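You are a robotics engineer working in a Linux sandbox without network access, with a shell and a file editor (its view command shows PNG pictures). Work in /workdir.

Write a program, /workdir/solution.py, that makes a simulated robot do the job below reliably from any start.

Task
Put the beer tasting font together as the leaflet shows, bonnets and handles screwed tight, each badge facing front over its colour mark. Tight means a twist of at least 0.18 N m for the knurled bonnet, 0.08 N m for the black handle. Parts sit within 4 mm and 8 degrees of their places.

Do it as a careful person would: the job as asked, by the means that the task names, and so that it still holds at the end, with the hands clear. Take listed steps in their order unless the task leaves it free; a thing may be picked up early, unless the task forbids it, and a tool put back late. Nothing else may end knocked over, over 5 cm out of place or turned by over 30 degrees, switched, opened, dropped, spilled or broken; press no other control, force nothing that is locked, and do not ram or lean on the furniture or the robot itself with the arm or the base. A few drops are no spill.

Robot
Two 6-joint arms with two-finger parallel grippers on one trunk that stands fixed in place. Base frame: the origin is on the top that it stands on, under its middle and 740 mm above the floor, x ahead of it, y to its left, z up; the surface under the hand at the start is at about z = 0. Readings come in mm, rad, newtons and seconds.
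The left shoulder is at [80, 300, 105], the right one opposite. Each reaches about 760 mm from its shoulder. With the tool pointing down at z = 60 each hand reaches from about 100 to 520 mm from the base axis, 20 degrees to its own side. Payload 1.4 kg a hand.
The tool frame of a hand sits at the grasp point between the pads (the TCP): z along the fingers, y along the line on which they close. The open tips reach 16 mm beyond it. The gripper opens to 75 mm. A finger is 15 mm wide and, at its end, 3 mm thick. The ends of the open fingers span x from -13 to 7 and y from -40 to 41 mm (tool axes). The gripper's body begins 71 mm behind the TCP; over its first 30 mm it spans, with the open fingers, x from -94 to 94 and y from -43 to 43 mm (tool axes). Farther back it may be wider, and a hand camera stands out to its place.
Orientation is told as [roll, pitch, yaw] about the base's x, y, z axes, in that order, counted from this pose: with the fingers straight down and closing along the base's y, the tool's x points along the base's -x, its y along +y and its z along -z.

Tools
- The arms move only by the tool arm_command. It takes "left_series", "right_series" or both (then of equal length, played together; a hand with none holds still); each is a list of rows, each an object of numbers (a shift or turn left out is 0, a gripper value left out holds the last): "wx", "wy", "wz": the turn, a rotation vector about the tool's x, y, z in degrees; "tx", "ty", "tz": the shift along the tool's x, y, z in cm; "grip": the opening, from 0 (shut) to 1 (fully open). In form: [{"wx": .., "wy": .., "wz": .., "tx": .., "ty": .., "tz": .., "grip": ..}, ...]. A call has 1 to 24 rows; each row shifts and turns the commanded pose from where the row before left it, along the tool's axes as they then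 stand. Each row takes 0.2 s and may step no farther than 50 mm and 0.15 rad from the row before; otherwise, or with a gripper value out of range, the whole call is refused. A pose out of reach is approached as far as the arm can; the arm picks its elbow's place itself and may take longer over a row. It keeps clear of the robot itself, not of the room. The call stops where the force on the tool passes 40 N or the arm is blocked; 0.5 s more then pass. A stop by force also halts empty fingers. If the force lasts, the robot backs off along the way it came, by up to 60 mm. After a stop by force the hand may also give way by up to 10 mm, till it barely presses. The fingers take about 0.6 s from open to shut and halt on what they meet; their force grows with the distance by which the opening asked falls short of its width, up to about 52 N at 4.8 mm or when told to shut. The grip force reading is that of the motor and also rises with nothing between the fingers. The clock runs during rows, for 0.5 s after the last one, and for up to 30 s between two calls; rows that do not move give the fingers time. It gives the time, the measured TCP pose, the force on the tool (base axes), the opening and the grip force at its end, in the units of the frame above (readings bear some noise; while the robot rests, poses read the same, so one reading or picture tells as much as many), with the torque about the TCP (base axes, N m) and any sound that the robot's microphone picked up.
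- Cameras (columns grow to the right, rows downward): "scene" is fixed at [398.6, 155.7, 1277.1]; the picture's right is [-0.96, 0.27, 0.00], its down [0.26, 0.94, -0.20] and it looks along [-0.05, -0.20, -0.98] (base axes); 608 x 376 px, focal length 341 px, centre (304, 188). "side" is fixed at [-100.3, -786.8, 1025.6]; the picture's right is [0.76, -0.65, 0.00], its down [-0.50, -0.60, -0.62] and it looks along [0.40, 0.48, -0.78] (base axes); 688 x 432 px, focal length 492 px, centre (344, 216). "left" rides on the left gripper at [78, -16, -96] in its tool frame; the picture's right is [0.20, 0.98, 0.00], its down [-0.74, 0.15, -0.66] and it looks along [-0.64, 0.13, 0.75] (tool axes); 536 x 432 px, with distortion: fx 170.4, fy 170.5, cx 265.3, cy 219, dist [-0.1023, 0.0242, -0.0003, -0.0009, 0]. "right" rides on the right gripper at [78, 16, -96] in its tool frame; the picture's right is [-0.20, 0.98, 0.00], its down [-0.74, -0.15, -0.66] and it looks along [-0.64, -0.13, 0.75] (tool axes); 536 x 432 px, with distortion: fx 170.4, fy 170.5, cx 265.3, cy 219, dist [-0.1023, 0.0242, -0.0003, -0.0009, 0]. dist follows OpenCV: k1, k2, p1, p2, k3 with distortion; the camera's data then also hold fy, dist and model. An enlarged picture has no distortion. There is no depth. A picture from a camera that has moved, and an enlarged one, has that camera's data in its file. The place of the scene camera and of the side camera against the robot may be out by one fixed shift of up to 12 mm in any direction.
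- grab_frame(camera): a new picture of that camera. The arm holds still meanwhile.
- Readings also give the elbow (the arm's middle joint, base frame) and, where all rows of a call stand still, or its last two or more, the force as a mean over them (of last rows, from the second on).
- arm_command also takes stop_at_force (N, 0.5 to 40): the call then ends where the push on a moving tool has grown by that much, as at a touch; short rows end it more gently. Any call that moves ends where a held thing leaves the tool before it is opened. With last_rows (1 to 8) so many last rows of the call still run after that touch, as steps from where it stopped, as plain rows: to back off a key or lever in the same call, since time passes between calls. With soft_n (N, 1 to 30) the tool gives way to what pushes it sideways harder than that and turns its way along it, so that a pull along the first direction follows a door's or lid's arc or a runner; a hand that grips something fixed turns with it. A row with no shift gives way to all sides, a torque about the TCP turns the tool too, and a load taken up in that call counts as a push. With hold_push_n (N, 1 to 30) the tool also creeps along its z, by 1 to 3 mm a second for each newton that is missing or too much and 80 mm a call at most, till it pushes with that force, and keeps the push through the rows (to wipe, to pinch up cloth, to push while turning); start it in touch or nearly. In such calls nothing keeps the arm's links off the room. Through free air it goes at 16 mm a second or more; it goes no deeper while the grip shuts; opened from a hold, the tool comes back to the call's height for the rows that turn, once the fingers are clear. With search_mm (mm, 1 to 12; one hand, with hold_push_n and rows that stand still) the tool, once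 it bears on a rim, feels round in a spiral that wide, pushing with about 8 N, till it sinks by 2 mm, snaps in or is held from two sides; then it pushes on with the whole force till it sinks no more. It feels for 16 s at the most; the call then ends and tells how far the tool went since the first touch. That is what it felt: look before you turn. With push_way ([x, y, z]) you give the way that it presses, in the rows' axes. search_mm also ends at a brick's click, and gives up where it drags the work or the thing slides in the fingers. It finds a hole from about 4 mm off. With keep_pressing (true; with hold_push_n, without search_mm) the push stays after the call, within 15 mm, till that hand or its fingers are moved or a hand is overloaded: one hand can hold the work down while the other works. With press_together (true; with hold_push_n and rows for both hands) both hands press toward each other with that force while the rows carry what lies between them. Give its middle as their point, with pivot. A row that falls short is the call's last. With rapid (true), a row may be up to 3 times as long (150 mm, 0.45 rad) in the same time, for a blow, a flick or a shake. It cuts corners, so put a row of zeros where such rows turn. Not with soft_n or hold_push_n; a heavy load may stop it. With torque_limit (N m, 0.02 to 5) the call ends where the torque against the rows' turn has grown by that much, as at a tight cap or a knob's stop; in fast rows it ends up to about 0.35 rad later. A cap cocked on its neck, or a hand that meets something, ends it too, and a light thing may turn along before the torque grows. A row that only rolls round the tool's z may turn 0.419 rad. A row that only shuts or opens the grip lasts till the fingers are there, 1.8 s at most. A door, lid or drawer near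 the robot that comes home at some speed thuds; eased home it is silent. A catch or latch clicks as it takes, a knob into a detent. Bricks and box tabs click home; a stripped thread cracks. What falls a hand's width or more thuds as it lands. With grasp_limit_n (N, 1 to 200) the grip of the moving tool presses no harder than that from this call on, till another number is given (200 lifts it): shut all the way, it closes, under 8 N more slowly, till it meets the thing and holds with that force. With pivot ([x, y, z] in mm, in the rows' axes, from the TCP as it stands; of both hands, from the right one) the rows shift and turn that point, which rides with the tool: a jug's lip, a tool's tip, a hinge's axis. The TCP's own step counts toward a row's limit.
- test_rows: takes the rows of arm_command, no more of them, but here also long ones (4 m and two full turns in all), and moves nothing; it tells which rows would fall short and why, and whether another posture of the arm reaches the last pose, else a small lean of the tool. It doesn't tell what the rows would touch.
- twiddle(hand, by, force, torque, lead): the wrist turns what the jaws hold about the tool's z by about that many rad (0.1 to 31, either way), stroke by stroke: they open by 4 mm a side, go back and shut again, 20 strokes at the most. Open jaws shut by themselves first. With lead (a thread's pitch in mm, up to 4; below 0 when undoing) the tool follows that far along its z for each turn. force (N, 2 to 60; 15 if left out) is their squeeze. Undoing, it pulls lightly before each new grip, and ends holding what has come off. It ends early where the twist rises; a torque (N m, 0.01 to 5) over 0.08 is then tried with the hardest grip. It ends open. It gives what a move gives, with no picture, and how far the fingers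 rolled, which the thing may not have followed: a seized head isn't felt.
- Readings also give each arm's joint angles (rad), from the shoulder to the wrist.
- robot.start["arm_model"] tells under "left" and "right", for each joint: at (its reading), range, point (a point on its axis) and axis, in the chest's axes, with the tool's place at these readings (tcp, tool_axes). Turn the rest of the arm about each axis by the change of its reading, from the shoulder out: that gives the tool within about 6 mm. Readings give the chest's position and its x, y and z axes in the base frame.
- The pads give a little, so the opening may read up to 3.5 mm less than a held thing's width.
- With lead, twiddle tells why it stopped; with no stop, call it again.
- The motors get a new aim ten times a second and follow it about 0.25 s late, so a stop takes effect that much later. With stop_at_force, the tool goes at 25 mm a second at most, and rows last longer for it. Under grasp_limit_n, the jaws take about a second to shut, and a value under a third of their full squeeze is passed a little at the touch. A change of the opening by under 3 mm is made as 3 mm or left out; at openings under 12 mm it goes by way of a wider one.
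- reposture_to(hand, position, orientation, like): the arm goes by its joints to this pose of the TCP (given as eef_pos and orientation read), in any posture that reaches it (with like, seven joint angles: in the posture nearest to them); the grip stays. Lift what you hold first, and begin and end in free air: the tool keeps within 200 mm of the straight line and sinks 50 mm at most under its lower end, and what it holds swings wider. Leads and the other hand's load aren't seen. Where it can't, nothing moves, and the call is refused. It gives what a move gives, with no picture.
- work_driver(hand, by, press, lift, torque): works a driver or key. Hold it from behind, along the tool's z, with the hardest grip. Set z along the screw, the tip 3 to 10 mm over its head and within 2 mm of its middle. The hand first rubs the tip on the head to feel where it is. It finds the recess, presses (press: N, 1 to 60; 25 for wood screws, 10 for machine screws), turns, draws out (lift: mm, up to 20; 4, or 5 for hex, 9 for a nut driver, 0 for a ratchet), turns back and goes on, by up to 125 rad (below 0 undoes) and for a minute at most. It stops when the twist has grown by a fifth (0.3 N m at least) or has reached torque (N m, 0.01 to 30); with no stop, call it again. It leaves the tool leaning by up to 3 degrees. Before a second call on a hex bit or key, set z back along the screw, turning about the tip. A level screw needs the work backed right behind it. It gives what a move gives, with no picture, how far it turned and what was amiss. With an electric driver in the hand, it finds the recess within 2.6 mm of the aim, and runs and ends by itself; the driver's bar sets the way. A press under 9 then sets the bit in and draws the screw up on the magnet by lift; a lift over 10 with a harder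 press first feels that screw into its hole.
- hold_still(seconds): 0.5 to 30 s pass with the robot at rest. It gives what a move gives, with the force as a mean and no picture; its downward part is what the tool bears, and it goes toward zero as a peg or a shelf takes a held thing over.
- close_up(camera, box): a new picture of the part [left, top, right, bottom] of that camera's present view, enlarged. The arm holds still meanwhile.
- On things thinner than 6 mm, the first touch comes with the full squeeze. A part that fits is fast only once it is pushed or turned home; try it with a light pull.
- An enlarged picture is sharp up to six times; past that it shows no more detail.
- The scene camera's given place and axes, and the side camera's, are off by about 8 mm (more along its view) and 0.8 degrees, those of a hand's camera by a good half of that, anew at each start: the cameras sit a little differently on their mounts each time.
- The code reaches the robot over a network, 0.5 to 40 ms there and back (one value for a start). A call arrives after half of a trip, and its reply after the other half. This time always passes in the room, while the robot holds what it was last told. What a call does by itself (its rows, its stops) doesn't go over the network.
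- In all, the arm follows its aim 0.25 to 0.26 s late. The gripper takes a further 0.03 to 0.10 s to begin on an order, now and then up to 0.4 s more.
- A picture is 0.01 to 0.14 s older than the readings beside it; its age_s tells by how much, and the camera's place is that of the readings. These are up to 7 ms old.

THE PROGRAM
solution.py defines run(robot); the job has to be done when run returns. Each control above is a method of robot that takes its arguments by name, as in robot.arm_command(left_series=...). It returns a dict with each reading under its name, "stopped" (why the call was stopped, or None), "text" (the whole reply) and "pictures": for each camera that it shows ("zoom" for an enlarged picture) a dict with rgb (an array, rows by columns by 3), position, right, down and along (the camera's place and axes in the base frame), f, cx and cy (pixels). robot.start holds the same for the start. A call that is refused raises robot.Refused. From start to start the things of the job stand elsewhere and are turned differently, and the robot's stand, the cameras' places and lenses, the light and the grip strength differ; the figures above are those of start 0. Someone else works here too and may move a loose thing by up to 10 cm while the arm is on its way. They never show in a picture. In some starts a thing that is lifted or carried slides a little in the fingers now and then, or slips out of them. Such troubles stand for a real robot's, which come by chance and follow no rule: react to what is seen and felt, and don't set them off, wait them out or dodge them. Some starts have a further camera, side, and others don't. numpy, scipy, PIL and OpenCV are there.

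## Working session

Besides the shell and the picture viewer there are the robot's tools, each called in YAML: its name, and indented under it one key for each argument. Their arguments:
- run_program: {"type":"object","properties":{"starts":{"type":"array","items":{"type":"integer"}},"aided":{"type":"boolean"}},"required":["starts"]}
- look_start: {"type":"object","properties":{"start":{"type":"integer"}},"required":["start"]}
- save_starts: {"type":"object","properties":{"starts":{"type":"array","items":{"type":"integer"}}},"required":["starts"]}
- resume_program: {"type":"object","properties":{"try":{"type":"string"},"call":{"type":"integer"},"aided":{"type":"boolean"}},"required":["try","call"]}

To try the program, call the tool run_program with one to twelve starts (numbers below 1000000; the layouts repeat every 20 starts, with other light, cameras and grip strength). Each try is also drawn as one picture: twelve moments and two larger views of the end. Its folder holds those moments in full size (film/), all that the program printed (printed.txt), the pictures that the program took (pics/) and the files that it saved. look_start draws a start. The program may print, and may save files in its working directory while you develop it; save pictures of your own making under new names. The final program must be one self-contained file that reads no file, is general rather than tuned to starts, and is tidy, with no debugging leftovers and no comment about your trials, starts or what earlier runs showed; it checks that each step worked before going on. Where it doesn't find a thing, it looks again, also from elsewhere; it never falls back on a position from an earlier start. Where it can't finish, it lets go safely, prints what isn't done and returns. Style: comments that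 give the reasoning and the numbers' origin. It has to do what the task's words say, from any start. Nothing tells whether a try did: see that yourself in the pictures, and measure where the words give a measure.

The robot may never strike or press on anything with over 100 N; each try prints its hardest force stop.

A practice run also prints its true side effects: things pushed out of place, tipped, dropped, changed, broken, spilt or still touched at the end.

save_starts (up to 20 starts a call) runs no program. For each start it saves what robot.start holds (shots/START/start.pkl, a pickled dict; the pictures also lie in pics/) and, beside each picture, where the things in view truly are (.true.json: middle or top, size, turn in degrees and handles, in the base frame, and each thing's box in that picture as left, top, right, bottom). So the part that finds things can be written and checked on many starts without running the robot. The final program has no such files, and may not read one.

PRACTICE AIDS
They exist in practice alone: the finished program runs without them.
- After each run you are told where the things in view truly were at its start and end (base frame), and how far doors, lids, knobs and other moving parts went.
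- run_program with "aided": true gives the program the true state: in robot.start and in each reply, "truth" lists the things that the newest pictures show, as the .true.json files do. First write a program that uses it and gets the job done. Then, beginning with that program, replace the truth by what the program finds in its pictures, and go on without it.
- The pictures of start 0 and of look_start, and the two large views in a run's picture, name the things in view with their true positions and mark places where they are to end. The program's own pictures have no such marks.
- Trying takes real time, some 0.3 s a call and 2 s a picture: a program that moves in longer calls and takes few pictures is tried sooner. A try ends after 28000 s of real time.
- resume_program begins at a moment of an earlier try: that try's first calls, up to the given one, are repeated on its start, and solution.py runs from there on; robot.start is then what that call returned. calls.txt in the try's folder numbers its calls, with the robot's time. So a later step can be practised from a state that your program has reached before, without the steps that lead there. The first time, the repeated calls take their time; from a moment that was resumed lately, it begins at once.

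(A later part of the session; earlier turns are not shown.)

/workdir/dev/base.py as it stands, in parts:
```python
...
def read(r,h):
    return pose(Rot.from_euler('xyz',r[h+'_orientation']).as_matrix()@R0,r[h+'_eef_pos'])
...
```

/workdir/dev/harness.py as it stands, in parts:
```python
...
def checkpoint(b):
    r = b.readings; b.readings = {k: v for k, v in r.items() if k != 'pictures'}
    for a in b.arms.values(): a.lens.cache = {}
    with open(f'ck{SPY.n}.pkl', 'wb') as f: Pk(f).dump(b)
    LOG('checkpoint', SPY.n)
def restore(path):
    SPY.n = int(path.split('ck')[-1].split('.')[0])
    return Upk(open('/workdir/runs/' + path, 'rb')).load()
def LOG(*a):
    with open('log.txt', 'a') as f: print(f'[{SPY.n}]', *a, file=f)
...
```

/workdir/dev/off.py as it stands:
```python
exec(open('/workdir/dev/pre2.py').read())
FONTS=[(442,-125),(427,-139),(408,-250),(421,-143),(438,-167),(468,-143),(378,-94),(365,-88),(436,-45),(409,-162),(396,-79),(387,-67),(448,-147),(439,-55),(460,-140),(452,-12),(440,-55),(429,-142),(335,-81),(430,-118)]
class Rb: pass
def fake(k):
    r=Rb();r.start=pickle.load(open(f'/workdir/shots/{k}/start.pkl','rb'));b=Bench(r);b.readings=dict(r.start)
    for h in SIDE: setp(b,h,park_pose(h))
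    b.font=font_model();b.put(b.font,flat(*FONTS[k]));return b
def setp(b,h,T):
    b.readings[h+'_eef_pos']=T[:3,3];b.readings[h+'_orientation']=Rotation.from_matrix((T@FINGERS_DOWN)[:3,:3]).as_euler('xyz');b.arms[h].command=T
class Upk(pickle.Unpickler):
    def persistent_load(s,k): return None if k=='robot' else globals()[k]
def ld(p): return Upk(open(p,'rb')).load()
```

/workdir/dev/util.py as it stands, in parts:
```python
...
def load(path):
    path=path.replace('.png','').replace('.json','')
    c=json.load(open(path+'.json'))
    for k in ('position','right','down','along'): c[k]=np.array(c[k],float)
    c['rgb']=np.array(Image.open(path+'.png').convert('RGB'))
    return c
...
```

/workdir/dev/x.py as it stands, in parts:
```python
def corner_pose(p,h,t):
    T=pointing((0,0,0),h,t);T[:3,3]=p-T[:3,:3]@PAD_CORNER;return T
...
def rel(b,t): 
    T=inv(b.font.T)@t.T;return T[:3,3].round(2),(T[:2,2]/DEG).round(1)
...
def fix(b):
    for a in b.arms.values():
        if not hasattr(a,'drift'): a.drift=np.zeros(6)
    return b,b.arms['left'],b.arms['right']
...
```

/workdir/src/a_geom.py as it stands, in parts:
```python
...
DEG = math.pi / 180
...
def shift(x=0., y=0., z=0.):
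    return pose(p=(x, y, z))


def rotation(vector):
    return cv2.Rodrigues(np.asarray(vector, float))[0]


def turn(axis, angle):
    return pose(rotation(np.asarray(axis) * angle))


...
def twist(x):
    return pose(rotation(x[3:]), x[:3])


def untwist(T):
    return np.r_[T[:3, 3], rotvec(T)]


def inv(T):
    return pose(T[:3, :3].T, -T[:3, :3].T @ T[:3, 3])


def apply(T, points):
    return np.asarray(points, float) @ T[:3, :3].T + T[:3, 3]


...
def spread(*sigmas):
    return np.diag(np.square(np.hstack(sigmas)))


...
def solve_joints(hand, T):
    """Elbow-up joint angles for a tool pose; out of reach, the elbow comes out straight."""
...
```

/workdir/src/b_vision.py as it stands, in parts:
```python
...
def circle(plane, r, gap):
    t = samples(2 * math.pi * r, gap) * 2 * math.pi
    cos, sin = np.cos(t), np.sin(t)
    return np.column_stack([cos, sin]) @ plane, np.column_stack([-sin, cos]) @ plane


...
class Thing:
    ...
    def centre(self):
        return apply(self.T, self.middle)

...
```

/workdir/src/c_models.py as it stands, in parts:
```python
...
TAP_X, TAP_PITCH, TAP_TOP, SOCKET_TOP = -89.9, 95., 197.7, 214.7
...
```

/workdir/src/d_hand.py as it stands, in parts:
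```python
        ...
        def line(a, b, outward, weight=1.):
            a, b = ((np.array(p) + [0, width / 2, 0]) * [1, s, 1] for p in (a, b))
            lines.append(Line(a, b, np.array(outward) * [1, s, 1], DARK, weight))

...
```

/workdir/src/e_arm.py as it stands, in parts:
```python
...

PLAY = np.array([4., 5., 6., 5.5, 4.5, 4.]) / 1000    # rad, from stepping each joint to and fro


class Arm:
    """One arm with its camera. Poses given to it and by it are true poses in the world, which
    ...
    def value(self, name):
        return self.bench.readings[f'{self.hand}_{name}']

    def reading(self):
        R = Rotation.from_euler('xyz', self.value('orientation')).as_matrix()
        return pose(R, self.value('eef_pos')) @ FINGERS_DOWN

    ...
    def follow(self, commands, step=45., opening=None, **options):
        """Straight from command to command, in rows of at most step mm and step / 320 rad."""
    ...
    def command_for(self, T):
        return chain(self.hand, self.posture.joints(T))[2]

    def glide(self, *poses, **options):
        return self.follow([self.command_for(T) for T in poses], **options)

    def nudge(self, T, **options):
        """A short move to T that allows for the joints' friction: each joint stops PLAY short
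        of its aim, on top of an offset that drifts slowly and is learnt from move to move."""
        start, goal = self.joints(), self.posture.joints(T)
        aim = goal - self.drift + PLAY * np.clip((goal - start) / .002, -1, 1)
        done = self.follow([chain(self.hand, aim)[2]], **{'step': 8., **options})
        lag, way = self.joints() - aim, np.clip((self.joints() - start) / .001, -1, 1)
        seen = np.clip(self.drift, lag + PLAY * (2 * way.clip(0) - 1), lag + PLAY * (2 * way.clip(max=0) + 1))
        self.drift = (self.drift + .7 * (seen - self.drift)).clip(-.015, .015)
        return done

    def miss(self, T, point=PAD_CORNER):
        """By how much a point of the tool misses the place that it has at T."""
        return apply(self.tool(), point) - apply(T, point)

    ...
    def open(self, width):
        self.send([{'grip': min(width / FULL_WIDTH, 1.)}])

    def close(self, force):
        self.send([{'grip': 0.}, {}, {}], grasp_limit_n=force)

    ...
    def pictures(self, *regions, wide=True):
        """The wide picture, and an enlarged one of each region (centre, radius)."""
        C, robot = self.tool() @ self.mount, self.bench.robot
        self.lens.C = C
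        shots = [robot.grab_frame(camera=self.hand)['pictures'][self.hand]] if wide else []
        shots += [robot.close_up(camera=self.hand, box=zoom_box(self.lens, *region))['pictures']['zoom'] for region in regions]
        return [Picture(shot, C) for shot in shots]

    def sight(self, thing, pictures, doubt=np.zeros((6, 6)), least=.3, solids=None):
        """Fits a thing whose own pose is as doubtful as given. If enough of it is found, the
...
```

resume_program:
  try: "012_start0"
  call: 96
  aided: true

```text
start 0: the program ran to its end; ended at 198 s after 90 calls; force stops 0; side effects: wj bonnet0 is still touched; picture: runs/016_start0/film.png
truly, at the start (base frame, mm): ball pin middle [359.0, 50.0, 43.0], turned -86.0 degrees; nylon washer middle [357.0, 95.0, 21.0], turned -86.0 degrees; yellow beer badge middle [338.0, -428.0, 48.0], turned -89.0 degrees; ball pin middle [434.0, 55.0, 43.0], turned -86.0 degrees; nylon washer middle [432.0, 100.0, 21.0], turned -86.0 degrees; blue beer badge middle [413.0, -427.0, 48.0], turned -89.0 degrees; ball pin middle [509.0, 60.0, 43.0], turned -86.0 degrees; nylon washer middle [506.0, 105.0, 21.0], turned -86.0 degrees; red beer badge middle [263.0, -429.0, 48.0], turned -89.0 degrees; narrow drip tray middle [361.0, 325.0, 11.0], turned 136.0 degrees; drip grid middle [372.0, -618.0, 7.0], turned -114.0 degrees; knurled bonnet middle [354.0, 139.0, 18.0], turned -86.0 degrees; black handle middle [262.0, -356.0, 48.0], turned -89.0 degrees; knurled bonnet middle [411.0, 161.0, 18.0], turned -167.0 degrees; black handle middle [337.0, -355.0, 48.0], turned -89.0 degrees; knurled bonnet middle [504.0, 149.0, 18.0], turned -86.0 degrees
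truly, at the end (base frame, mm): ball pin middle [355.0, -55.0, 205.0], turned -101.0 degrees; nylon washer middle [354.0, -55.0, 201.0], turned -103.0 degrees; yellow beer badge middle [338.0, -428.0, 48.0], turned -89.0 degrees; ball pin middle [434.0, 55.0, 43.0], turned -86.0 degrees; nylon washer middle [432.0, 100.0, 21.0], turned -86.0 degrees; blue beer badge middle [413.0, -427.0, 48.0], turned -89.0 degrees; ball pin middle [509.0, 60.0, 43.0], turned -86.0 degrees; nylon washer middle [506.0, 105.0, 21.0], turned -86.0 degrees; red beer badge middle [263.0, -429.0, 48.0], turned -89.0 degrees; narrow drip tray middle [361.0, 325.0, 11.0], turned 136.0 degrees; drip grid middle [372.0, -618.0, 7.0], turned -114.0 degrees; knurled bonnet middle [355.0, -55.0, 203.0], turned -65.0 degrees; black handle middle [262.0, -356.0, 48.0], turned -89.0 degrees; knurled bonnet middle [411.0, 161.0, 18.0], turned -167.0 degrees; black handle middle [337.0, -355.0, 48.0], turned -89.0 degrees; knurled bonnet middle [504.0, 149.0, 18.0], turned -86.0 degrees
```

```bash
cd /workdir/runs/016_start0; cut -c1-170 log.txt; ../../v 5 .7 fits/*washer*.jpg fits/*bonnet*.jpg s*.jpg
```

```text
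[97] fit 1 right pin 0.80 61 x [ 0.06 -0.13 -0.22] [-0.08  0.02 -0.  ] sd [0.97 0.76 0.43]
[97] pin (array([-89.85,  94.89, 171.81]), array([0. , 0.1]))
[101] fit 2 left parts board 0.86 438 x [ 0.32  2.12 -0.19] [ 0.09 -0.02  0.12] sd [0.23 0.13 0.17]
[101] fit 3 left washer 0.84 84 x [-0.02 -0.44  0.19] [-0.03 -0.03  0.  ] sd [0.91 0.5  0.42]
[104] settle [2.09 0.74] [-0.68  0.29 -0.14]
[105] fit 4 left washer 0.69 76 x [-0.29  0.05 -0.49] [ 0.03  0.02 -0.  ] sd [0.57 0.36 0.13]
[105] settle [0.5] [-0.41  0.25  0.27]
[106] closed left read-cmd [-2.33 -0.58 -3.18] [ 0.24  0.44 -0.15] F [0.2, -0.4, 0.1] T [-0.02, 0.0, 0.0] w 19.7 12.9
[106] grip [ 6.49 -0.59 15.47]
[107] lifted left read-cmd [-1.33 -0.18 -4.18] [ 0.15  0.23 -0.21] F [-0.9, 0.0, -2.8] T [-0.02, -0.03, 0.0] w 19.7 13.2
[108] fit 5 left washer 0.53 37 x [ 0.03  0.13 -0.05] [-0.1  -0.05 -0.  ] sd [0.96 0.83 0.2 ]
[108] grip [ 6.55 -0.47 15.47] [-0.7   0.   -0.71]
[108] checkpoint 108
[111] fit 6 left font 0.71 647 x [-1.17 -1.    0.27] [-0.08  0.07 -0.12] sd [0.17 0.25 0.17]
[115] settle [8.91 1.08 0.63 0.56 0.34] [0.24 0.22 0.19]
[117] fit 7 left font 0.66 633 x [0.68 0.39 0.05] [-0.   -0.02  0.07] sd [0.23 0.25 0.13]
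[117] w (array([-90.03,  95.02, 241.87]), array([-0.,  0.]))
[120] fit 8 right washer 0.38 12 x [-0.05  0.04  0.13] [0.05 0.03 0.  ] sd [0.98 0.97 0.46]
[120] w (array([-90.03,  95.02, 241.87]), array([-0.,  0.]))
[128] settle [0.6  0.65 0.97 1.89 2.06 1.43 2.7  1.45 2.33] [-2.21  0.54 -1.02]
[128] checkpoint 128
[129] 38 left read-cmd [-0.14 -1.04 -3.09] [ 0.16  0.45 -0.48] F [-1.1, 0.3, -0.6] T [0.03, 0.03, -0.02] w 19.7 13.3
[129] (array([-88.16,  94.5 , 235.11]), array([-0.1,  0.2]))
[131] 30 left read-cmd [ 2.47  0.62 -1.02] [0.21 0.29 0.08] F [2.0, -2.2, 3.2] T [0.04, 0.05, 0.02] w 19.7 13.5
[131] (array([-90.  ,  93.8 , 229.57]), array([-0.2, -0. ]))
[133] 20 left read-cmd [ 0.86 -0.46 -0.74] [ 0.34  0.13 -0.15] F [4.0, -5.8, 4.5] T [0.1, 0.04, 0.0] w 19.7 12.8
[133] (array([-89.34,  95.27, 218.52]), array([0.1, 0.1]))
[135] 10 left read-cmd [ 1.97  0.22 -1.56] [0.12 0.19 0.39] F [1.2, -2.0, 2.4] T [0.06, 0.03, -0.01] w 19.7 13.6
[135] (array([-91.19,  93.72, 207.04]), array([-0.1,  0. ]))
[137] 3 left read-cmd [ 0.4  -0.58 -1.21] [ 0.38  0.15 -0.07] F [2.2, -2.8, 2.6] T [0.08, 0.03, 0.04] w 19.7 13.3
[137] (array([-90.14,  95.2 , 200.84]), array([0.2, 0. ]))
[142]   truth nylon washer [355.0, -55.0, 201.0] yaw -102.0 tilt 0 [198.0, 203.0]
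[142]   truth nylon washer [432.0, 100.0, 21.0] yaw -86.0 tilt 0 [18.0, 23.0]
[142]   truth nylon washer [506.0, 105.0, 21.0] yaw -86.0 tilt 0 [18.0, 23.0]
[142] checkpoint 142
[146] fit 9 left parts board 0.80 429 x [-0.09  0.93 -0.59] [0.07 0.04 0.1 ] sd [0.26 0.24 0.19]
[146] fit 10 left bonnet 0.79 138 x [ 0.43 -1.06 -0.27] [ 0.08  0.02 -0.  ] sd [0.65 0.37 0.28]
[148] settle [0.88] [-0.03  0.71 -1.03]
[149] fit 11 left bonnet 0.80 115 x [-0.43 -0.56 -0.37] [-0.02  0.03 -0.02] sd [0.56 0.32 0.09]
[157] settle [1.34 1.09 1.09 1.64 0.56 1.97 1.58 1.3  3.16] [ 1.19 -2.83  1.44]
[158] closed left read-cmd [-0.2  -0.53 -0.09] [-0.18  0.04  0.08] F [-1.3, -1.2, -0.1] T [0.02, -0.03, 0.01] w 30.3 18.8
[158] grip [14.2   0.64 17.25]
[159] lifted left read-cmd [-1.4   0.17 -4.99] [0.22 0.8  0.  ] F [0.7, 0.2, -2.8] T [-0.01, -0.06, 0.01] w 30.3 18.3
[160] fit 12 left bonnet 0.88 127 x [-0.37 -0.4   0.04] [-0.09 -0.16 -0.  ] sd [0.61 0.35 0.12]
[160] grip [14.24  0.13 17.17] [-0.71 -0.   -0.7 ]
[160] checkpoint 160
[163] fit 13 left font 0.70 409 x [ 0.68 -0.97  0.79] [-0.06 -0.15  0.01] sd [0.39 0.26 0.19]
[171] settle [7.32 1.56 0.89 2.25 1.18 1.36 1.18 3.83 1.42] [ 1.09 -0.9  -0.31]
[173] fit 14 left font 0.67 411 x [ 0.39 -0.2   0.64] [-0.02 -0.06  0.  ] sd [0.31 0.25 0.17]
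[173] w (array([-88.9 ,  94.15, 240.96]), array([-0.3,  0.2]))
[176] fit 15 right bonnet 0.93 69 x [-0.02 -0.01 -0.18] [ 0.05 -0.04 -0.  ] sd [1.06 0.41 0.3 ]
[176] w (array([-88.91,  94.14, 240.83]), array([-0.4,  0.2]))
[176] checkpoint 176
[177] 33 left read-cmd [ 1.86  2.72 -4.08] [0.82 0.44 0.04] F [2.2, -5.4, 3.9] T [0.08, 0.07, 0.01] w 30.3 19.1
[177] (array([-89.63,  95.83, 231.18]), array([-0. ,  0.2]))
[178] 28 left read-cmd [ 0.79  2.79 -4.67] [0.76 0.89 0.04] F [1.7, -2.4, 2.6] T [0.02, 0.06, 0.0] w 30.3 18.9
[178] (array([-92.78,  94.3 , 225.48]), array([ 0.2, -0.3]))
[179] 20 left read-cmd [-0.88  0.15 -4.82] [ 0.9   0.62 -0.32] F [1.7, -3.9, 2.1] T [0.02, 0.05, -0.03] w 30.3 18.4
[179] (array([-88.52,  94.87, 217.98]), array([-0.5, -0.1]))
[180] 10 left read-cmd [ 0.07  1.54 -4.03] [0.61 0.46 0.07] F [2.7, -6.3, 3.7] T [0.08, 0.02, 0.04] w 30.3 18.9
[180] (array([-89.93,  95.2 , 208.05]), array([-0. ,  0.1]))
[181] 3 left read-cmd [-0.49  1.77 -4.45] [ 0.62  0.55 -0.16] F [-0.7, 3.0, -4.4] T [-0.03, 0.03, -0.09] w 30.3 18.4
[181] (array([-91.62,  94.02, 200.85]), array([-0.2,  0.1]))
[182] 0 left read-cmd [-1.92  0.48 -2.06] [ 0.27  0.47 -0.34] F [-2.9, 7.9, -6.3] T [-0.1, 0.01, -0.02] w 30.3 19.3
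[182] (array([-89.98,  94.53, 197.03]), array([ 0.3, -0. ]))
[183] -3 left read-cmd [-0.2   1.63 -4.01] [ 0.45  0.88 -0.33] F [3.8, -8.0, 5.2] T [0.07, 0.1, -0.14] w 30.3 18.5
[183] (array([-90.62,  95.1 , 196.72]), array([-0. ,  0.3]))
[184] -6 left read-cmd [-1.7   1.12  1.14] [-0.32  0.67  0.01] F [0.5, -1.8, 3.1] T [-0.08, 0.1, -0.03] w 30.3 18.9
[184] (array([-89.7 ,  95.27, 194.75]), array([-0.1,  0.3]))
[186]   truth knurled bonnet [355.0, -55.0, 203.0] yaw -65.0 tilt 0 [195.0, 211.0]
[186]   truth knurled bonnet [411.0, 161.0, 18.0] yaw -167.0 tilt 0 [10.0, 26.0]
[186]   truth knurled bonnet [504.0, 149.0, 18.0] yaw -86.0 tilt 0 [10.0, 26.0]
[186] checkpoint 186
```

View /tmp/a.png

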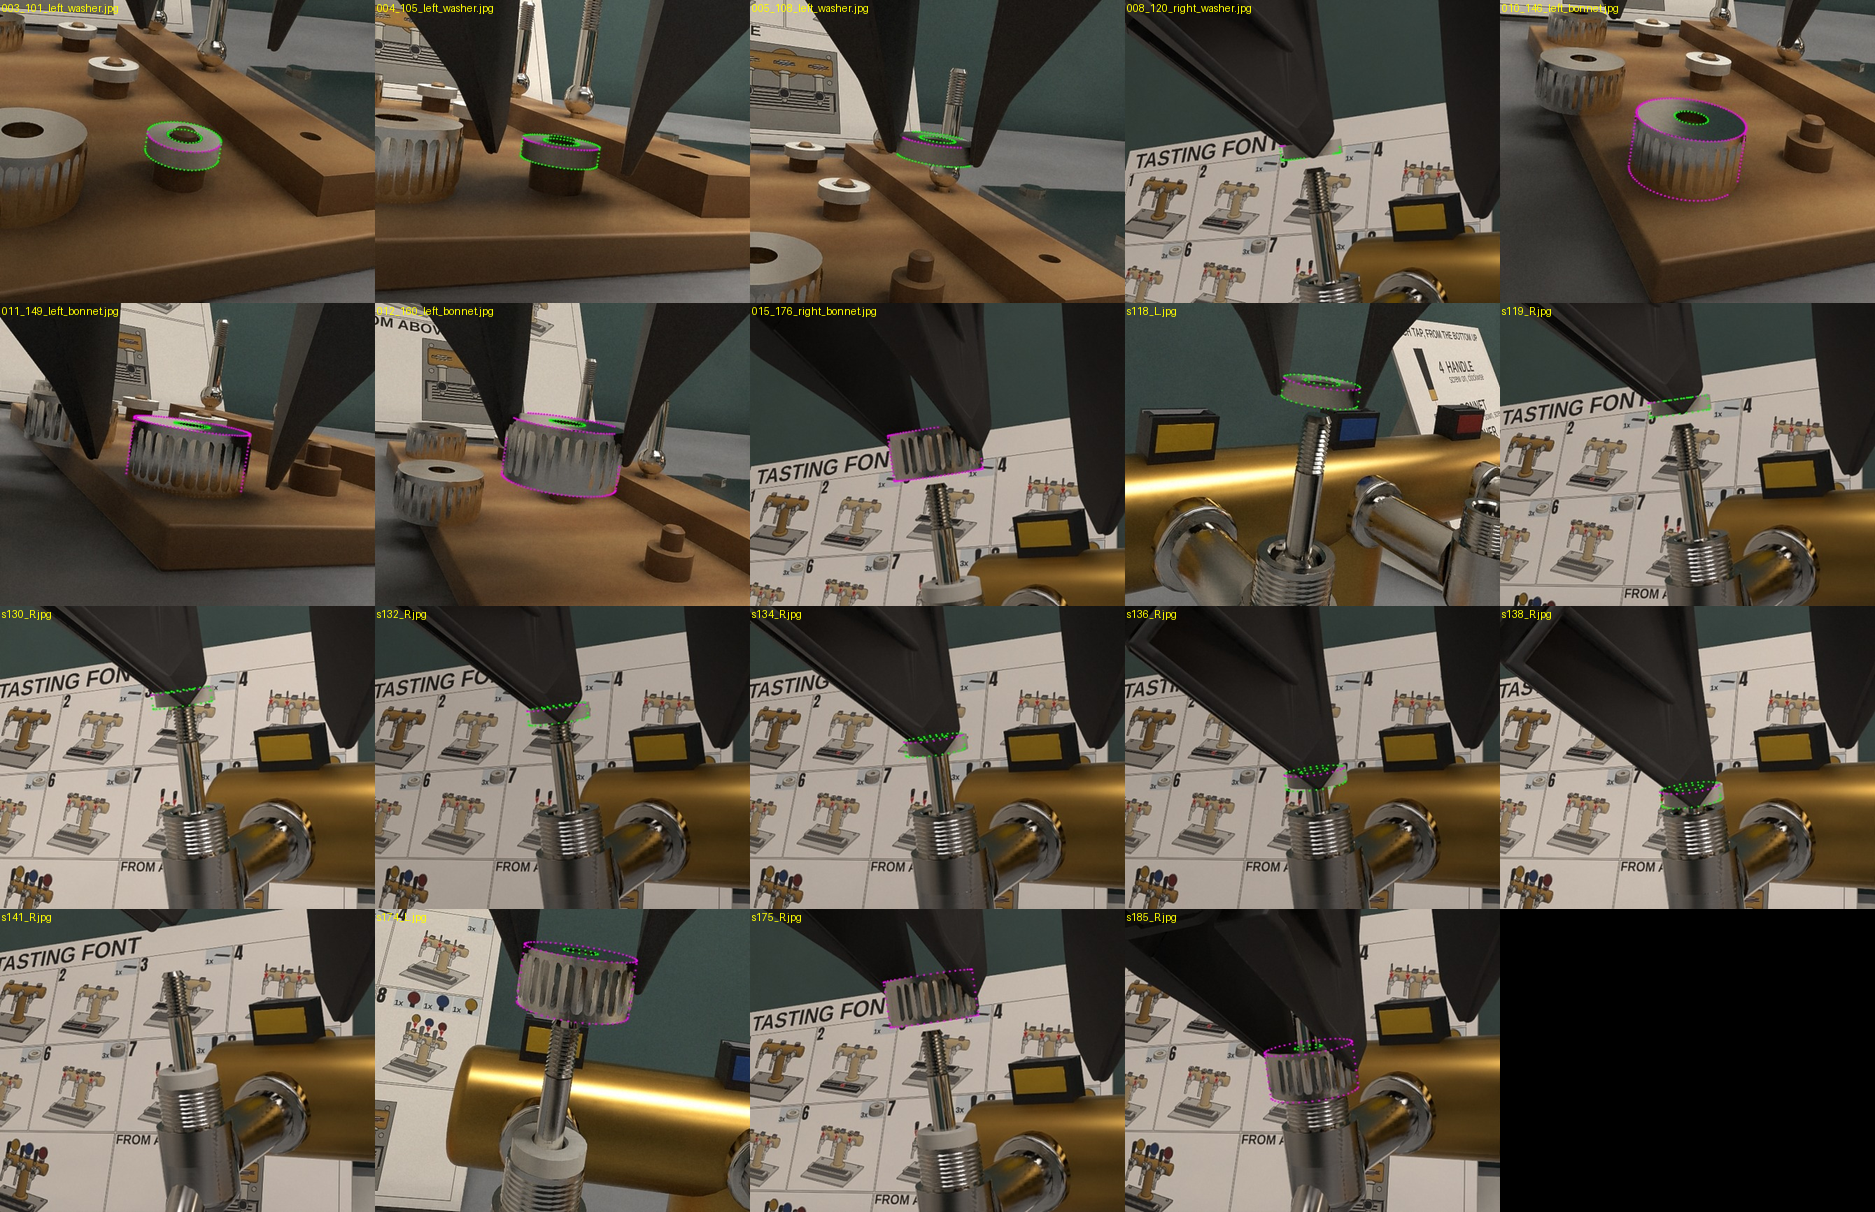

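```bash
cd /workdir; cat > dev/e10.py <<'E'
def experiment(robot):
    b,L,R=fix(restore('012_start0/ck96.pkl'))
    L.follow([shift(-50,50,0)@L.command],step=10);a=L;T0=a.command.copy();q0=solve_joints('left',T0);F=rotation(q0[0]*Z)
    D=[]
    def go(d,**k):
        a.follow([shift(*(F@d))@T0],**k);D.append((d,F.T@(a.reading()[:3,3]-T0[:3,3]),F.T@a.value('force')))
    for v in list(np.arange(0,12,.6))+list(np.arange(12,0,-.6))+list(np.arange(0,12,.6)): go(v*Y)
    for k in range(6): go(12*Y+(k%2)*.3*Z)
    for k in range(8): go(12*Y+(k%2)*2*Z)
    for k in range(8): go(12*Y+(k%2)*8*Z)
    for k in range(8): go(12*Y+(k%2)*8*Z,step=.8)
    for k in range(6):
        b.readings=robot.hold_still(seconds=1.5);D.append((D[-1][0],F.T@(a.reading()[:3,3]-T0[:3,3]),F.T@a.value('force')))
    pickle.dump(D,open('servo.pkl','wb'))
E
./mk dev/x.py dev/e10.py
cat > /tmp/t.py <<'E'
exec(open('dev/off.py').read())
D=pickle.load(open('runs/017_start0/servo.pkl','rb'))
c=np.array([d[0] for d in D]);q=np.array([d[1] for d in D]);F=np.array([d[2] for d in D])
im=np.full((900,1600,3),255,np.uint8)
for k in range(3):
    for v in range(-4,5): cv2.line(im,(0,int(150+300*k-30*v)),(1700,int(150+300*k-30*v)),(220,220,220) if v else (0,0,0))
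    for a,col in ((c/4,(0,160,0)),(q-c,(0,0,255)),(F/4,(255,100,0))):
        P=np.column_stack([10+16*np.arange(len(a)),150+300*k-30*a[:,k]]).astype(np.int32);cv2.polylines(im,[P],False,col,1,cv2.LINE_AA)
        for p in P: cv2.circle(im,tuple(map(int,p)),2,col,-1)
cv2.imwrite('/tmp/a.png',im)
E
```

```text
(no output)
```

resume_program:
  try: "012_start0"
  call: 96

```text
start 0: the program ran to its end; ended at 223 s after 97 calls; force stops 0; side effects: none; picture: runs/017_start0/film.png
truly, at the start (base frame, mm): ball pin middle [359.0, 50.0, 43.0], turned -86.0 degrees; nylon washer middle [357.0, 95.0, 21.0], turned -86.0 degrees; yellow beer badge middle [338.0, -428.0, 48.0], turned -89.0 degrees; ball pin middle [434.0, 55.0, 43.0], turned -86.0 degrees; nylon washer middle [432.0, 100.0, 21.0], turned -86.0 degrees; blue beer badge middle [413.0, -427.0, 48.0], turned -89.0 degrees; ball pin middle [509.0, 60.0, 43.0], turned -86.0 degrees; nylon washer middle [506.0, 105.0, 21.0], turned -86.0 degrees; red beer badge middle [263.0, -429.0, 48.0], turned -89.0 degrees; narrow drip tray middle [361.0, 325.0, 11.0], turned 136.0 degrees; drip grid middle [372.0, -618.0, 7.0], turned -114.0 degrees; knurled bonnet middle [354.0, 139.0, 18.0], turned -86.0 degrees; black handle middle [262.0, -356.0, 48.0], turned -89.0 degrees; knurled bonnet middle [411.0, 161.0, 18.0], turned -167.0 degrees; black handle middle [337.0, -355.0, 48.0], turned -89.0 degrees; knurled bonnet middle [504.0, 149.0, 18.0], turned -86.0 degrees
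truly, at the end (base frame, mm): ball pin middle [355.0, -55.0, 205.0], turned -101.0 degrees; nylon washer middle [357.0, 95.0, 21.0], turned -86.0 degrees; yellow beer badge middle [338.0, -428.0, 48.0], turned -89.0 degrees; ball pin middle [434.0, 55.0, 43.0], turned -86.0 degrees; nylon washer middle [432.0, 100.0, 21.0], turned -86.0 degrees; blue beer badge middle [413.0, -427.0, 48.0], turned -89.0 degrees; ball pin middle [509.0, 60.0, 43.0], turned -86.0 degrees; nylon washer middle [506.0, 105.0, 21.0], turned -86.0 degrees; red beer badge middle [263.0, -429.0, 48.0], turned -89.0 degrees; narrow drip tray middle [361.0, 325.0, 11.0], turned 136.0 degrees; drip grid middle [372.0, -618.0, 7.0], turned -114.0 degrees; knurled bonnet middle [354.0, 139.0, 18.0], turned -86.0 degrees; black handle middle [262.0, -356.0, 48.0], turned -89.0 degrees; knurled bonnet middle [411.0, 161.0, 18.0], turned -167.0 degrees; black handle middle [337.0, -355.0, 48.0], turned -89.0 degrees; knurled bonnet middle [504.0, 149.0, 18.0], turned -86.0 degrees
```

```bash
cd /workdir; python /tmp/t.py
```

```text
(no output)
```

View /tmp/a.png

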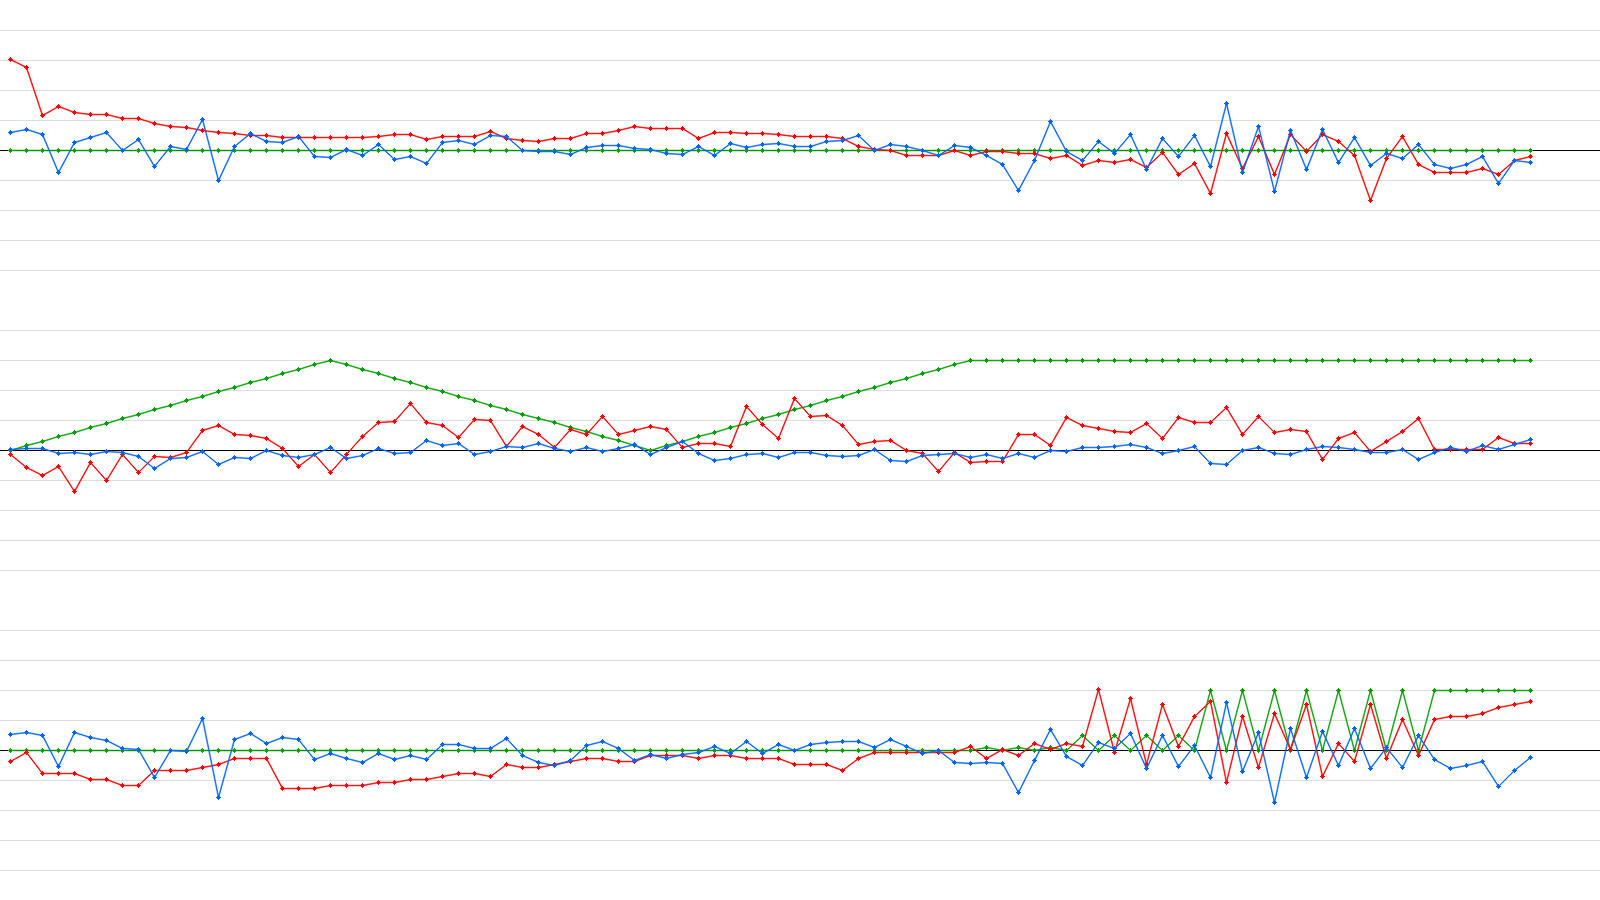

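```bash
cd /workdir; python - <<'E'
s=open('/workdir/src/e_arm.py').read()
a=s.index("    def nudge(");b=s.index("    def miss(")
s=s[:a]+'''    def nudge(self, T, learn=.6, **options):
        """A short move to T. The soft joints rest a few mm off their aim, and wander by about
        one, so a share of each miss is learnt and allowed for in the next move."""
        goal = self.command_for(T)
        done = self.follow([goal @ twist(self.drift)], **{'step': 8., **options})
        self.drift = (self.drift + learn * untwist(inv(self.reading()) @ goal)).clip(*np.outer((-1, 1), [6] * 3 + [.02] * 3))
        return done

'''+s[b:]
s=s.replace('''PLAY = np.array([4., 5., 6., 5.5, 4.5, 4.]) / 1000    # rad, from stepping each joint to and fro


''','')
open('/workdir/src/e_arm.py','w').write(s)
E
cat >> dev/x.py <<'E'
def tr(name,k=0):
    SPY.grab_frame(camera='scene');t=[t for t in SPY.truth if name in t['name'] and t['centre'][2]>150]
    return [(t['centre'],t['yaw'],t['tilt']) for t in t]
def about(T,p,ang): return shift(*p)@turn(Z,ang*DEG)@shift(*-p)@T
E
cat > dev/e9.py <<'E'
def experiment(robot):
    b,L,R=fix(restore('016_start0/ck186.pkl'));L.drift*=0
    tap=apply(b.font.T,(TAP_X,95,TAP_TOP));w=L.held
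    def look():
        T=w.T;R.sight(w,R.pictures((w.centre(),25),wide=False),spread(.7,.7,1.5,.02,.02,1e-4));return rel(b,w)
    z=w.T[2,3]
    for s in range(14):
        G=lambda h,dz=0:corner_pose(np.r_[tap[:2],z+3+dz],h*DEG,45*DEG)
        if s:
            L.nudge(G(-5));L.close(20)
        for h in (-35,-65,-95):
            L.glide(*[G(k,-2) for k in np.arange(h+25,h-1,-5)],step=30);LOG(s,h,'miss',L.miss(G(h)),'F',L.value('force'),'T',L.value('wrist_torque'),tr('bonnet'))
        L.open(42);L.held=None
        L.glide(*[G(k,1) for k in np.arange(-87,-4,8)],step=49)
        LOG(look());z=w.T[2,3]
        if s in (1,4,7): checkpoint(b)
    checkpoint(b)
E
./mk dev/x.py dev/e9.py
```

```text
(no output)
```

resume_program:
  try: "016_start0"
  call: 186
  aided: true

```text
start 0: the program ran to its end; ended at 363 s after 152 calls; force stops 0; side effects: none; picture: runs/018_start0/film.png
truly, at the start (base frame, mm): ball pin middle [359.0, 50.0, 43.0], turned -86.0 degrees; nylon washer middle [357.0, 95.0, 21.0], turned -86.0 degrees; yellow beer badge middle [338.0, -428.0, 48.0], turned -89.0 degrees; ball pin middle [434.0, 55.0, 43.0], turned -86.0 degrees; nylon washer middle [432.0, 100.0, 21.0], turned -86.0 degrees; blue beer badge middle [413.0, -427.0, 48.0], turned -89.0 degrees; ball pin middle [509.0, 60.0, 43.0], turned -86.0 degrees; nylon washer middle [506.0, 105.0, 21.0], turned -86.0 degrees; red beer badge middle [263.0, -429.0, 48.0], turned -89.0 degrees; narrow drip tray middle [361.0, 325.0, 11.0], turned 136.0 degrees; drip grid middle [372.0, -618.0, 7.0], turned -114.0 degrees; knurled bonnet middle [354.0, 139.0, 18.0], turned -86.0 degrees; black handle middle [262.0, -356.0, 48.0], turned -89.0 degrees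; knurled bonnet middle [411.0, 161.0, 18.0], turned -167.0 degrees; black handle middle [337.0, -355.0, 48.0], turned -89.0 degrees; knurled bonnet middle [504.0, 149.0, 18.0], turned -86.0 degrees
truly, at the end (base frame, mm): ball pin middle [355.0, -55.0, 205.0], turned -101.0 degrees; yellow beer badge middle [338.0, -428.0, 48.0], turned -89.0 degrees; ball pin middle [434.0, 55.0, 43.0], turned -86.0 degrees; nylon washer middle [432.0, 100.0, 21.0], turned -86.0 degrees; blue beer badge middle [413.0, -427.0, 48.0], turned -89.0 degrees; ball pin middle [509.0, 60.0, 43.0], turned -86.0 degrees; nylon washer middle [506.0, 105.0, 21.0], turned -86.0 degrees; red beer badge middle [263.0, -429.0, 48.0], turned -89.0 degrees; narrow drip tray middle [361.0, 325.0, 11.0], turned 136.0 degrees; drip grid middle [372.0, -618.0, 7.0], turned -114.0 degrees; knurled bonnet middle [355.0, -55.0, 199.0], turned -75.0 degrees; black handle middle [262.0, -356.0, 48.0], turned -89.0 degrees; knurled bonnet middle [411.0, 161.0, 18.0], turned -167.0 degrees; black handle middle [337.0, -355.0, 48.0], turned -89.0 degrees; knurled bonnet middle [504.0, 149.0, 18.0], turned -86.0 degrees; black handle middle [412.0, -354.0, 48.0], turned -89.0 degrees
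```

```bash
cd /workdir/runs/018_start0; grep -v fit log.txt | cut -c1-170 | sed 's/array//g; s/\.0,/,/g'
```

```text
[188] 0 -35 miss [ 4.48 -1.37  3.04] F [4.6, -7, 5.6] T [0.09, 0.08, 0.1] [([355, -55, 203.0], -89, 0)]
[190] 0 -65 miss [ 3.19 -2.78  2.51] F [-5, 2.9, -1.8] T [0.03, -0.1, 0.15] [([355, -55, 203.0], -119, 0)]
[192] 0 -95 miss [ 1.55 -3.42  2.57] F [-7.7, 3, -6.5] T [-0.02, -0.01, 0.14] [([355, -55, 203.0], -149, 0)]
[195] (([-89.55,  98.46, 192.33]), ([-0.1, -0.2]))
[199] 1 -35 miss [1.71 0.02 1.96] F [2.4, -4.6, 3.8] T [0.01, 0.12, 0.12] [([355, -55, 203.0], -178, 0)]
[201] 1 -65 miss [ 0.55 -1.01  1.72] F [1.3, -1.1, 0.1] T [-0.05, 0.07, 0.02] [([355, -55, 203.0], 153, 0)]
[203] 1 -95 miss [ 1.65 -0.12  1.34] F [-7.2, 3.7, -0.4] T [0.02, 0.02, 0.13] [([355, -55, 203.0], 123, 0)]
[206] (([-89.6 ,  98.54, 192.24]), ([-0.1, -0.1]))
[206] checkpoint 206
[210] 2 -35 miss [1.2  1.03 3.97] F [1.1, -3.6, 3.9] T [0.14, 0.06, 0.12] [([355, -55, 203.0], 96, 0)]
[212] 2 -65 miss [1.35 0.79 3.53] F [-5.6, 3.2, -4.7] T [-0.02, -0.09, 0.1] [([355, -55, 203.0], 67, 0)]
[214] 2 -95 miss [1.77 0.33 3.43] F [-7.2, 2.9, 0.0] T [-0.01, -0.1, 0.14] [([355, -55, 202.0], 37, 0)]
[217] (([-89.66,  98.63, 192.06]), ([-0.1, -0. ]))
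[221] 3 -35 miss [1.4  0.62 1.44] F [3.9, -7, 4.6] T [0.16, 0.09, 0.13] [([355, -55, 202.0], 6, 0)]
[223] 3 -65 miss [1.51 0.42 0.8 ] F [-5.8, 4.7, -6.4] T [-0.08, -0.12, 0.16] [([355, -55, 202.0], -24, 0)]
[225] 3 -95 miss [1.76 0.26 0.96] F [-9.2, 4.4, -7.4] T [-0.06, -0.18, 0.17] [([355, -55, 202.0], -54, 0)]
[228] (([-89.69,  98.64, 191.64]), ([-0.1, -0.1]))
[232] 4 -35 miss [0.95 0.48 2.62] F [3.8, -5.5, 3.8] T [0.08, 0.05, 0.1] [([355, -55, 202.0], -85, 0)]
[234] 4 -65 miss [1.51 0.65 2.15] F [-4.9, 2.7, -5.6] T [-0.04, -0.03, 0.11] [([355, -55, 202.0], -115, 0)]
[236] 4 -95 miss [1.72 0.66 2.32] F [-1.8, -0.8, -2.4] T [0.01, 0.04, 0.15] [([355, -55, 202.0], -145, 0)]
[239] (([-89.73,  98.73, 191.42]), ([-0.2,  0.2]))
[239] checkpoint 239
[243] 5 -35 miss [ 1.54 -1.68  2.78] F [5.5, -8.5, 4.8] T [0.06, 0.14, 0.1] [([355, -55, 202.0], -175, 0)]
[245] 5 -65 miss [ 2.53 -1.34  1.94] F [-7.1, 3.4, -7.9] T [-0.08, -0.17, 0.14] [([355, -55, 201.0], 154, 0)]
[247] 5 -95 miss [ 1.46 -1.84  2.46] F [-5.8, 1.3, -7.1] T [0.01, 0.07, 0.1] [([355, -55, 201.0], 124, 0)]
[250] (([-89.73,  98.69, 190.92]), ([-0.2,  0.1]))
[254] 6 -35 miss [ 2.78 -0.01  2.32] F [4.8, -7.6, 3.0] T [0.23, 0.04, 0.12] [([355, -55, 201.0], 94, 0)]
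[256] 6 -65 miss [ 2.26 -0.78  1.97] F [-5.3, 2.9, -8.4] T [-0.05, -0.07, 0.1] [([355, -55, 201.0], 64, 0)]
[258] 6 -95 miss [ 1.48 -1.12  1.86] F [-6.2, 2.4, -8.2] T [-0.04, 0.05, 0.12] [([355, -55, 201.0], 34, 0)]
[261] (([-89.72,  98.66, 190.72]), ([-0.2, -0. ]))
[265] 7 -35 miss [ 0.88 -0.78  0.75] F [0.3, 0.5, -0.5] T [-0.03, 0.05, -0.01] [([355, -55, 201.0], 34, 0)]
[267] 7 -65 miss [ 0.54 -1.84  0.34] F [3.4, -3.8, 2.4] T [-0.03, 0.19, 0.13] [([355, -55, 201.0], -20, 0)]
[269] 7 -95 miss [ 1.01 -1.42 -0.2 ] F [-9.1, 3.6, -0.2] T [-0.08, -0.07, 0.1] [([355, -55, 201.0], -50, 0)]
[272] (([-89.73,  98.63, 190.27]), ([-0.2,  0. ]))
[272] checkpoint 272
[276] 8 -35 miss [ 0.33 -0.49  1.81] F [-1.1, 2.4, 1.4] T [-0.12, 0.03, -0.05] [([355, -55, 201.0], -51, 0)]
[278] 8 -65 miss [ 1.66 -0.31  0.73] F [-5.2, 2.4, -0.3] T [0.04, -0.14, 0.13] [([355, -55, 200.0], -107, 0)]
[280] 8 -95 miss [ 1.41 -0.51  1.12] F [-5.7, 2.9, 0.4] T [0.02, 0.01, 0.16] [([355, -55, 200.0], -137, 0)]
[283] (([-89.7 ,  98.6 , 190.03]), ([-0.2,  0.2]))
[287] 9 -35 miss [ 0.26 -0.29  1.74] F [-1, 2.8, -0.3] T [-0.12, 0.02, 0.03] [([355, -55, 200.0], -138, 0)]
[289] 9 -65 miss [ 1.33 -0.04  1.48] F [3, -3.1, 3.6] T [0.07, 0.23, 0.09] [([355, -55, 200.0], 168, 0)]
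[291] 9 -95 miss [ 0.66 -0.88  1.21] F [-5, 3.5, 0.0] T [0.05, 0.16, 0.16] [([355, -55, 200.0], 137, 0)]
[294] (([-89.69,  98.57, 189.65]), ([-0.1,  0.1]))
[298] 10 -35 miss [ 1.46 -0.34  2.11] F [2.2, -0.9, 1.3] T [0.14, 0.11, -0.04] [([355, -55, 200.0], 137, 0)]
[300] 10 -65 miss [ 1.93 -0.63  1.02] F [-6.3, 4.7, -0.2] T [-0.12, -0.02, 0.12] [([355, -55, 200.0], 84, 0)]
[302] 10 -95 miss [ 1.  -1.3  1.3] F [-3.3, 1.6, 0.0] T [0.03, 0.13, 0.14] [([355, -55, 199.0], 54, 0)]
[305] (([-89.74,  98.57, 189.06]), ([-0.2,  0.1]))
[309] 11 -35 miss [-1.26  0.7  -1.42] F [-3.9, 5.2, -5.7] T [-0.29, 0, 0.13] [([355, -55, 199.0], 30, 0)]
[311] 11 -65 miss [ 0.21  1.72 -1.39] F [-2.1, 0.9, -2.3] T [-0.06, 0.17, 0.1] [([355, -55, 199.0], 1, 0)]
[313] 11 -95 miss [ 1.48  1.63 -1.28] F [-6.1, 3.2, -0.1] T [-0.01, 0.11, 0.1] [([355, -55, 199.0], -30, 0)]
[316] (([-89.77,  98.6 , 188.99]), ([-0.2,  0.2]))
[320] 12 -35 miss [ 0.5  -0.44  3.52] F [1.7, -1.8, 2.5] T [0.1, 0.04, 0.0] [([355, -55, 199.0], -30, 0)]
[322] 12 -65 miss [ 1.63 -0.12  2.69] F [0.8, -2.5, 2.2] T [-0.05, 0.03, 0.33] [([355, -55, 199.0], -73, 0)]
[324] 12 -95 miss [ 1.36 -6.17  2.68] F [-8.5, 3.1, -0.3] T [-0.01, -0.09, 0.36] [([355, -55, 199.0], -74, 0)]
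[327] (([-89.78,  98.61, 188.87]), ([-0.1,  0.3]))
[331] 13 -35 miss [ 0.27 -0.06 -0.37] F [0.6, 1, -0.5] T [0.02, 0, 0.0] [([355, -55, 199.0], -74, 0)]
[333] 13 -65 miss [ 3.49 -3.52 -0.35] F [-6, 2.4, -0.3] T [-0.09, -0.11, 0.34] [([355, -55, 199.0], -74, 0)]
[335] 13 -95 miss [ 1.44 -2.39 -0.16] F [-3.4, 0.8, 0.1] T [0.04, 0.09, 0.34] [([355, -55, 199.0], -75, 0)]
[338] (([-89.78,  98.62, 188.97]), ([-0. ,  0.4]))
[338] checkpoint 338
```

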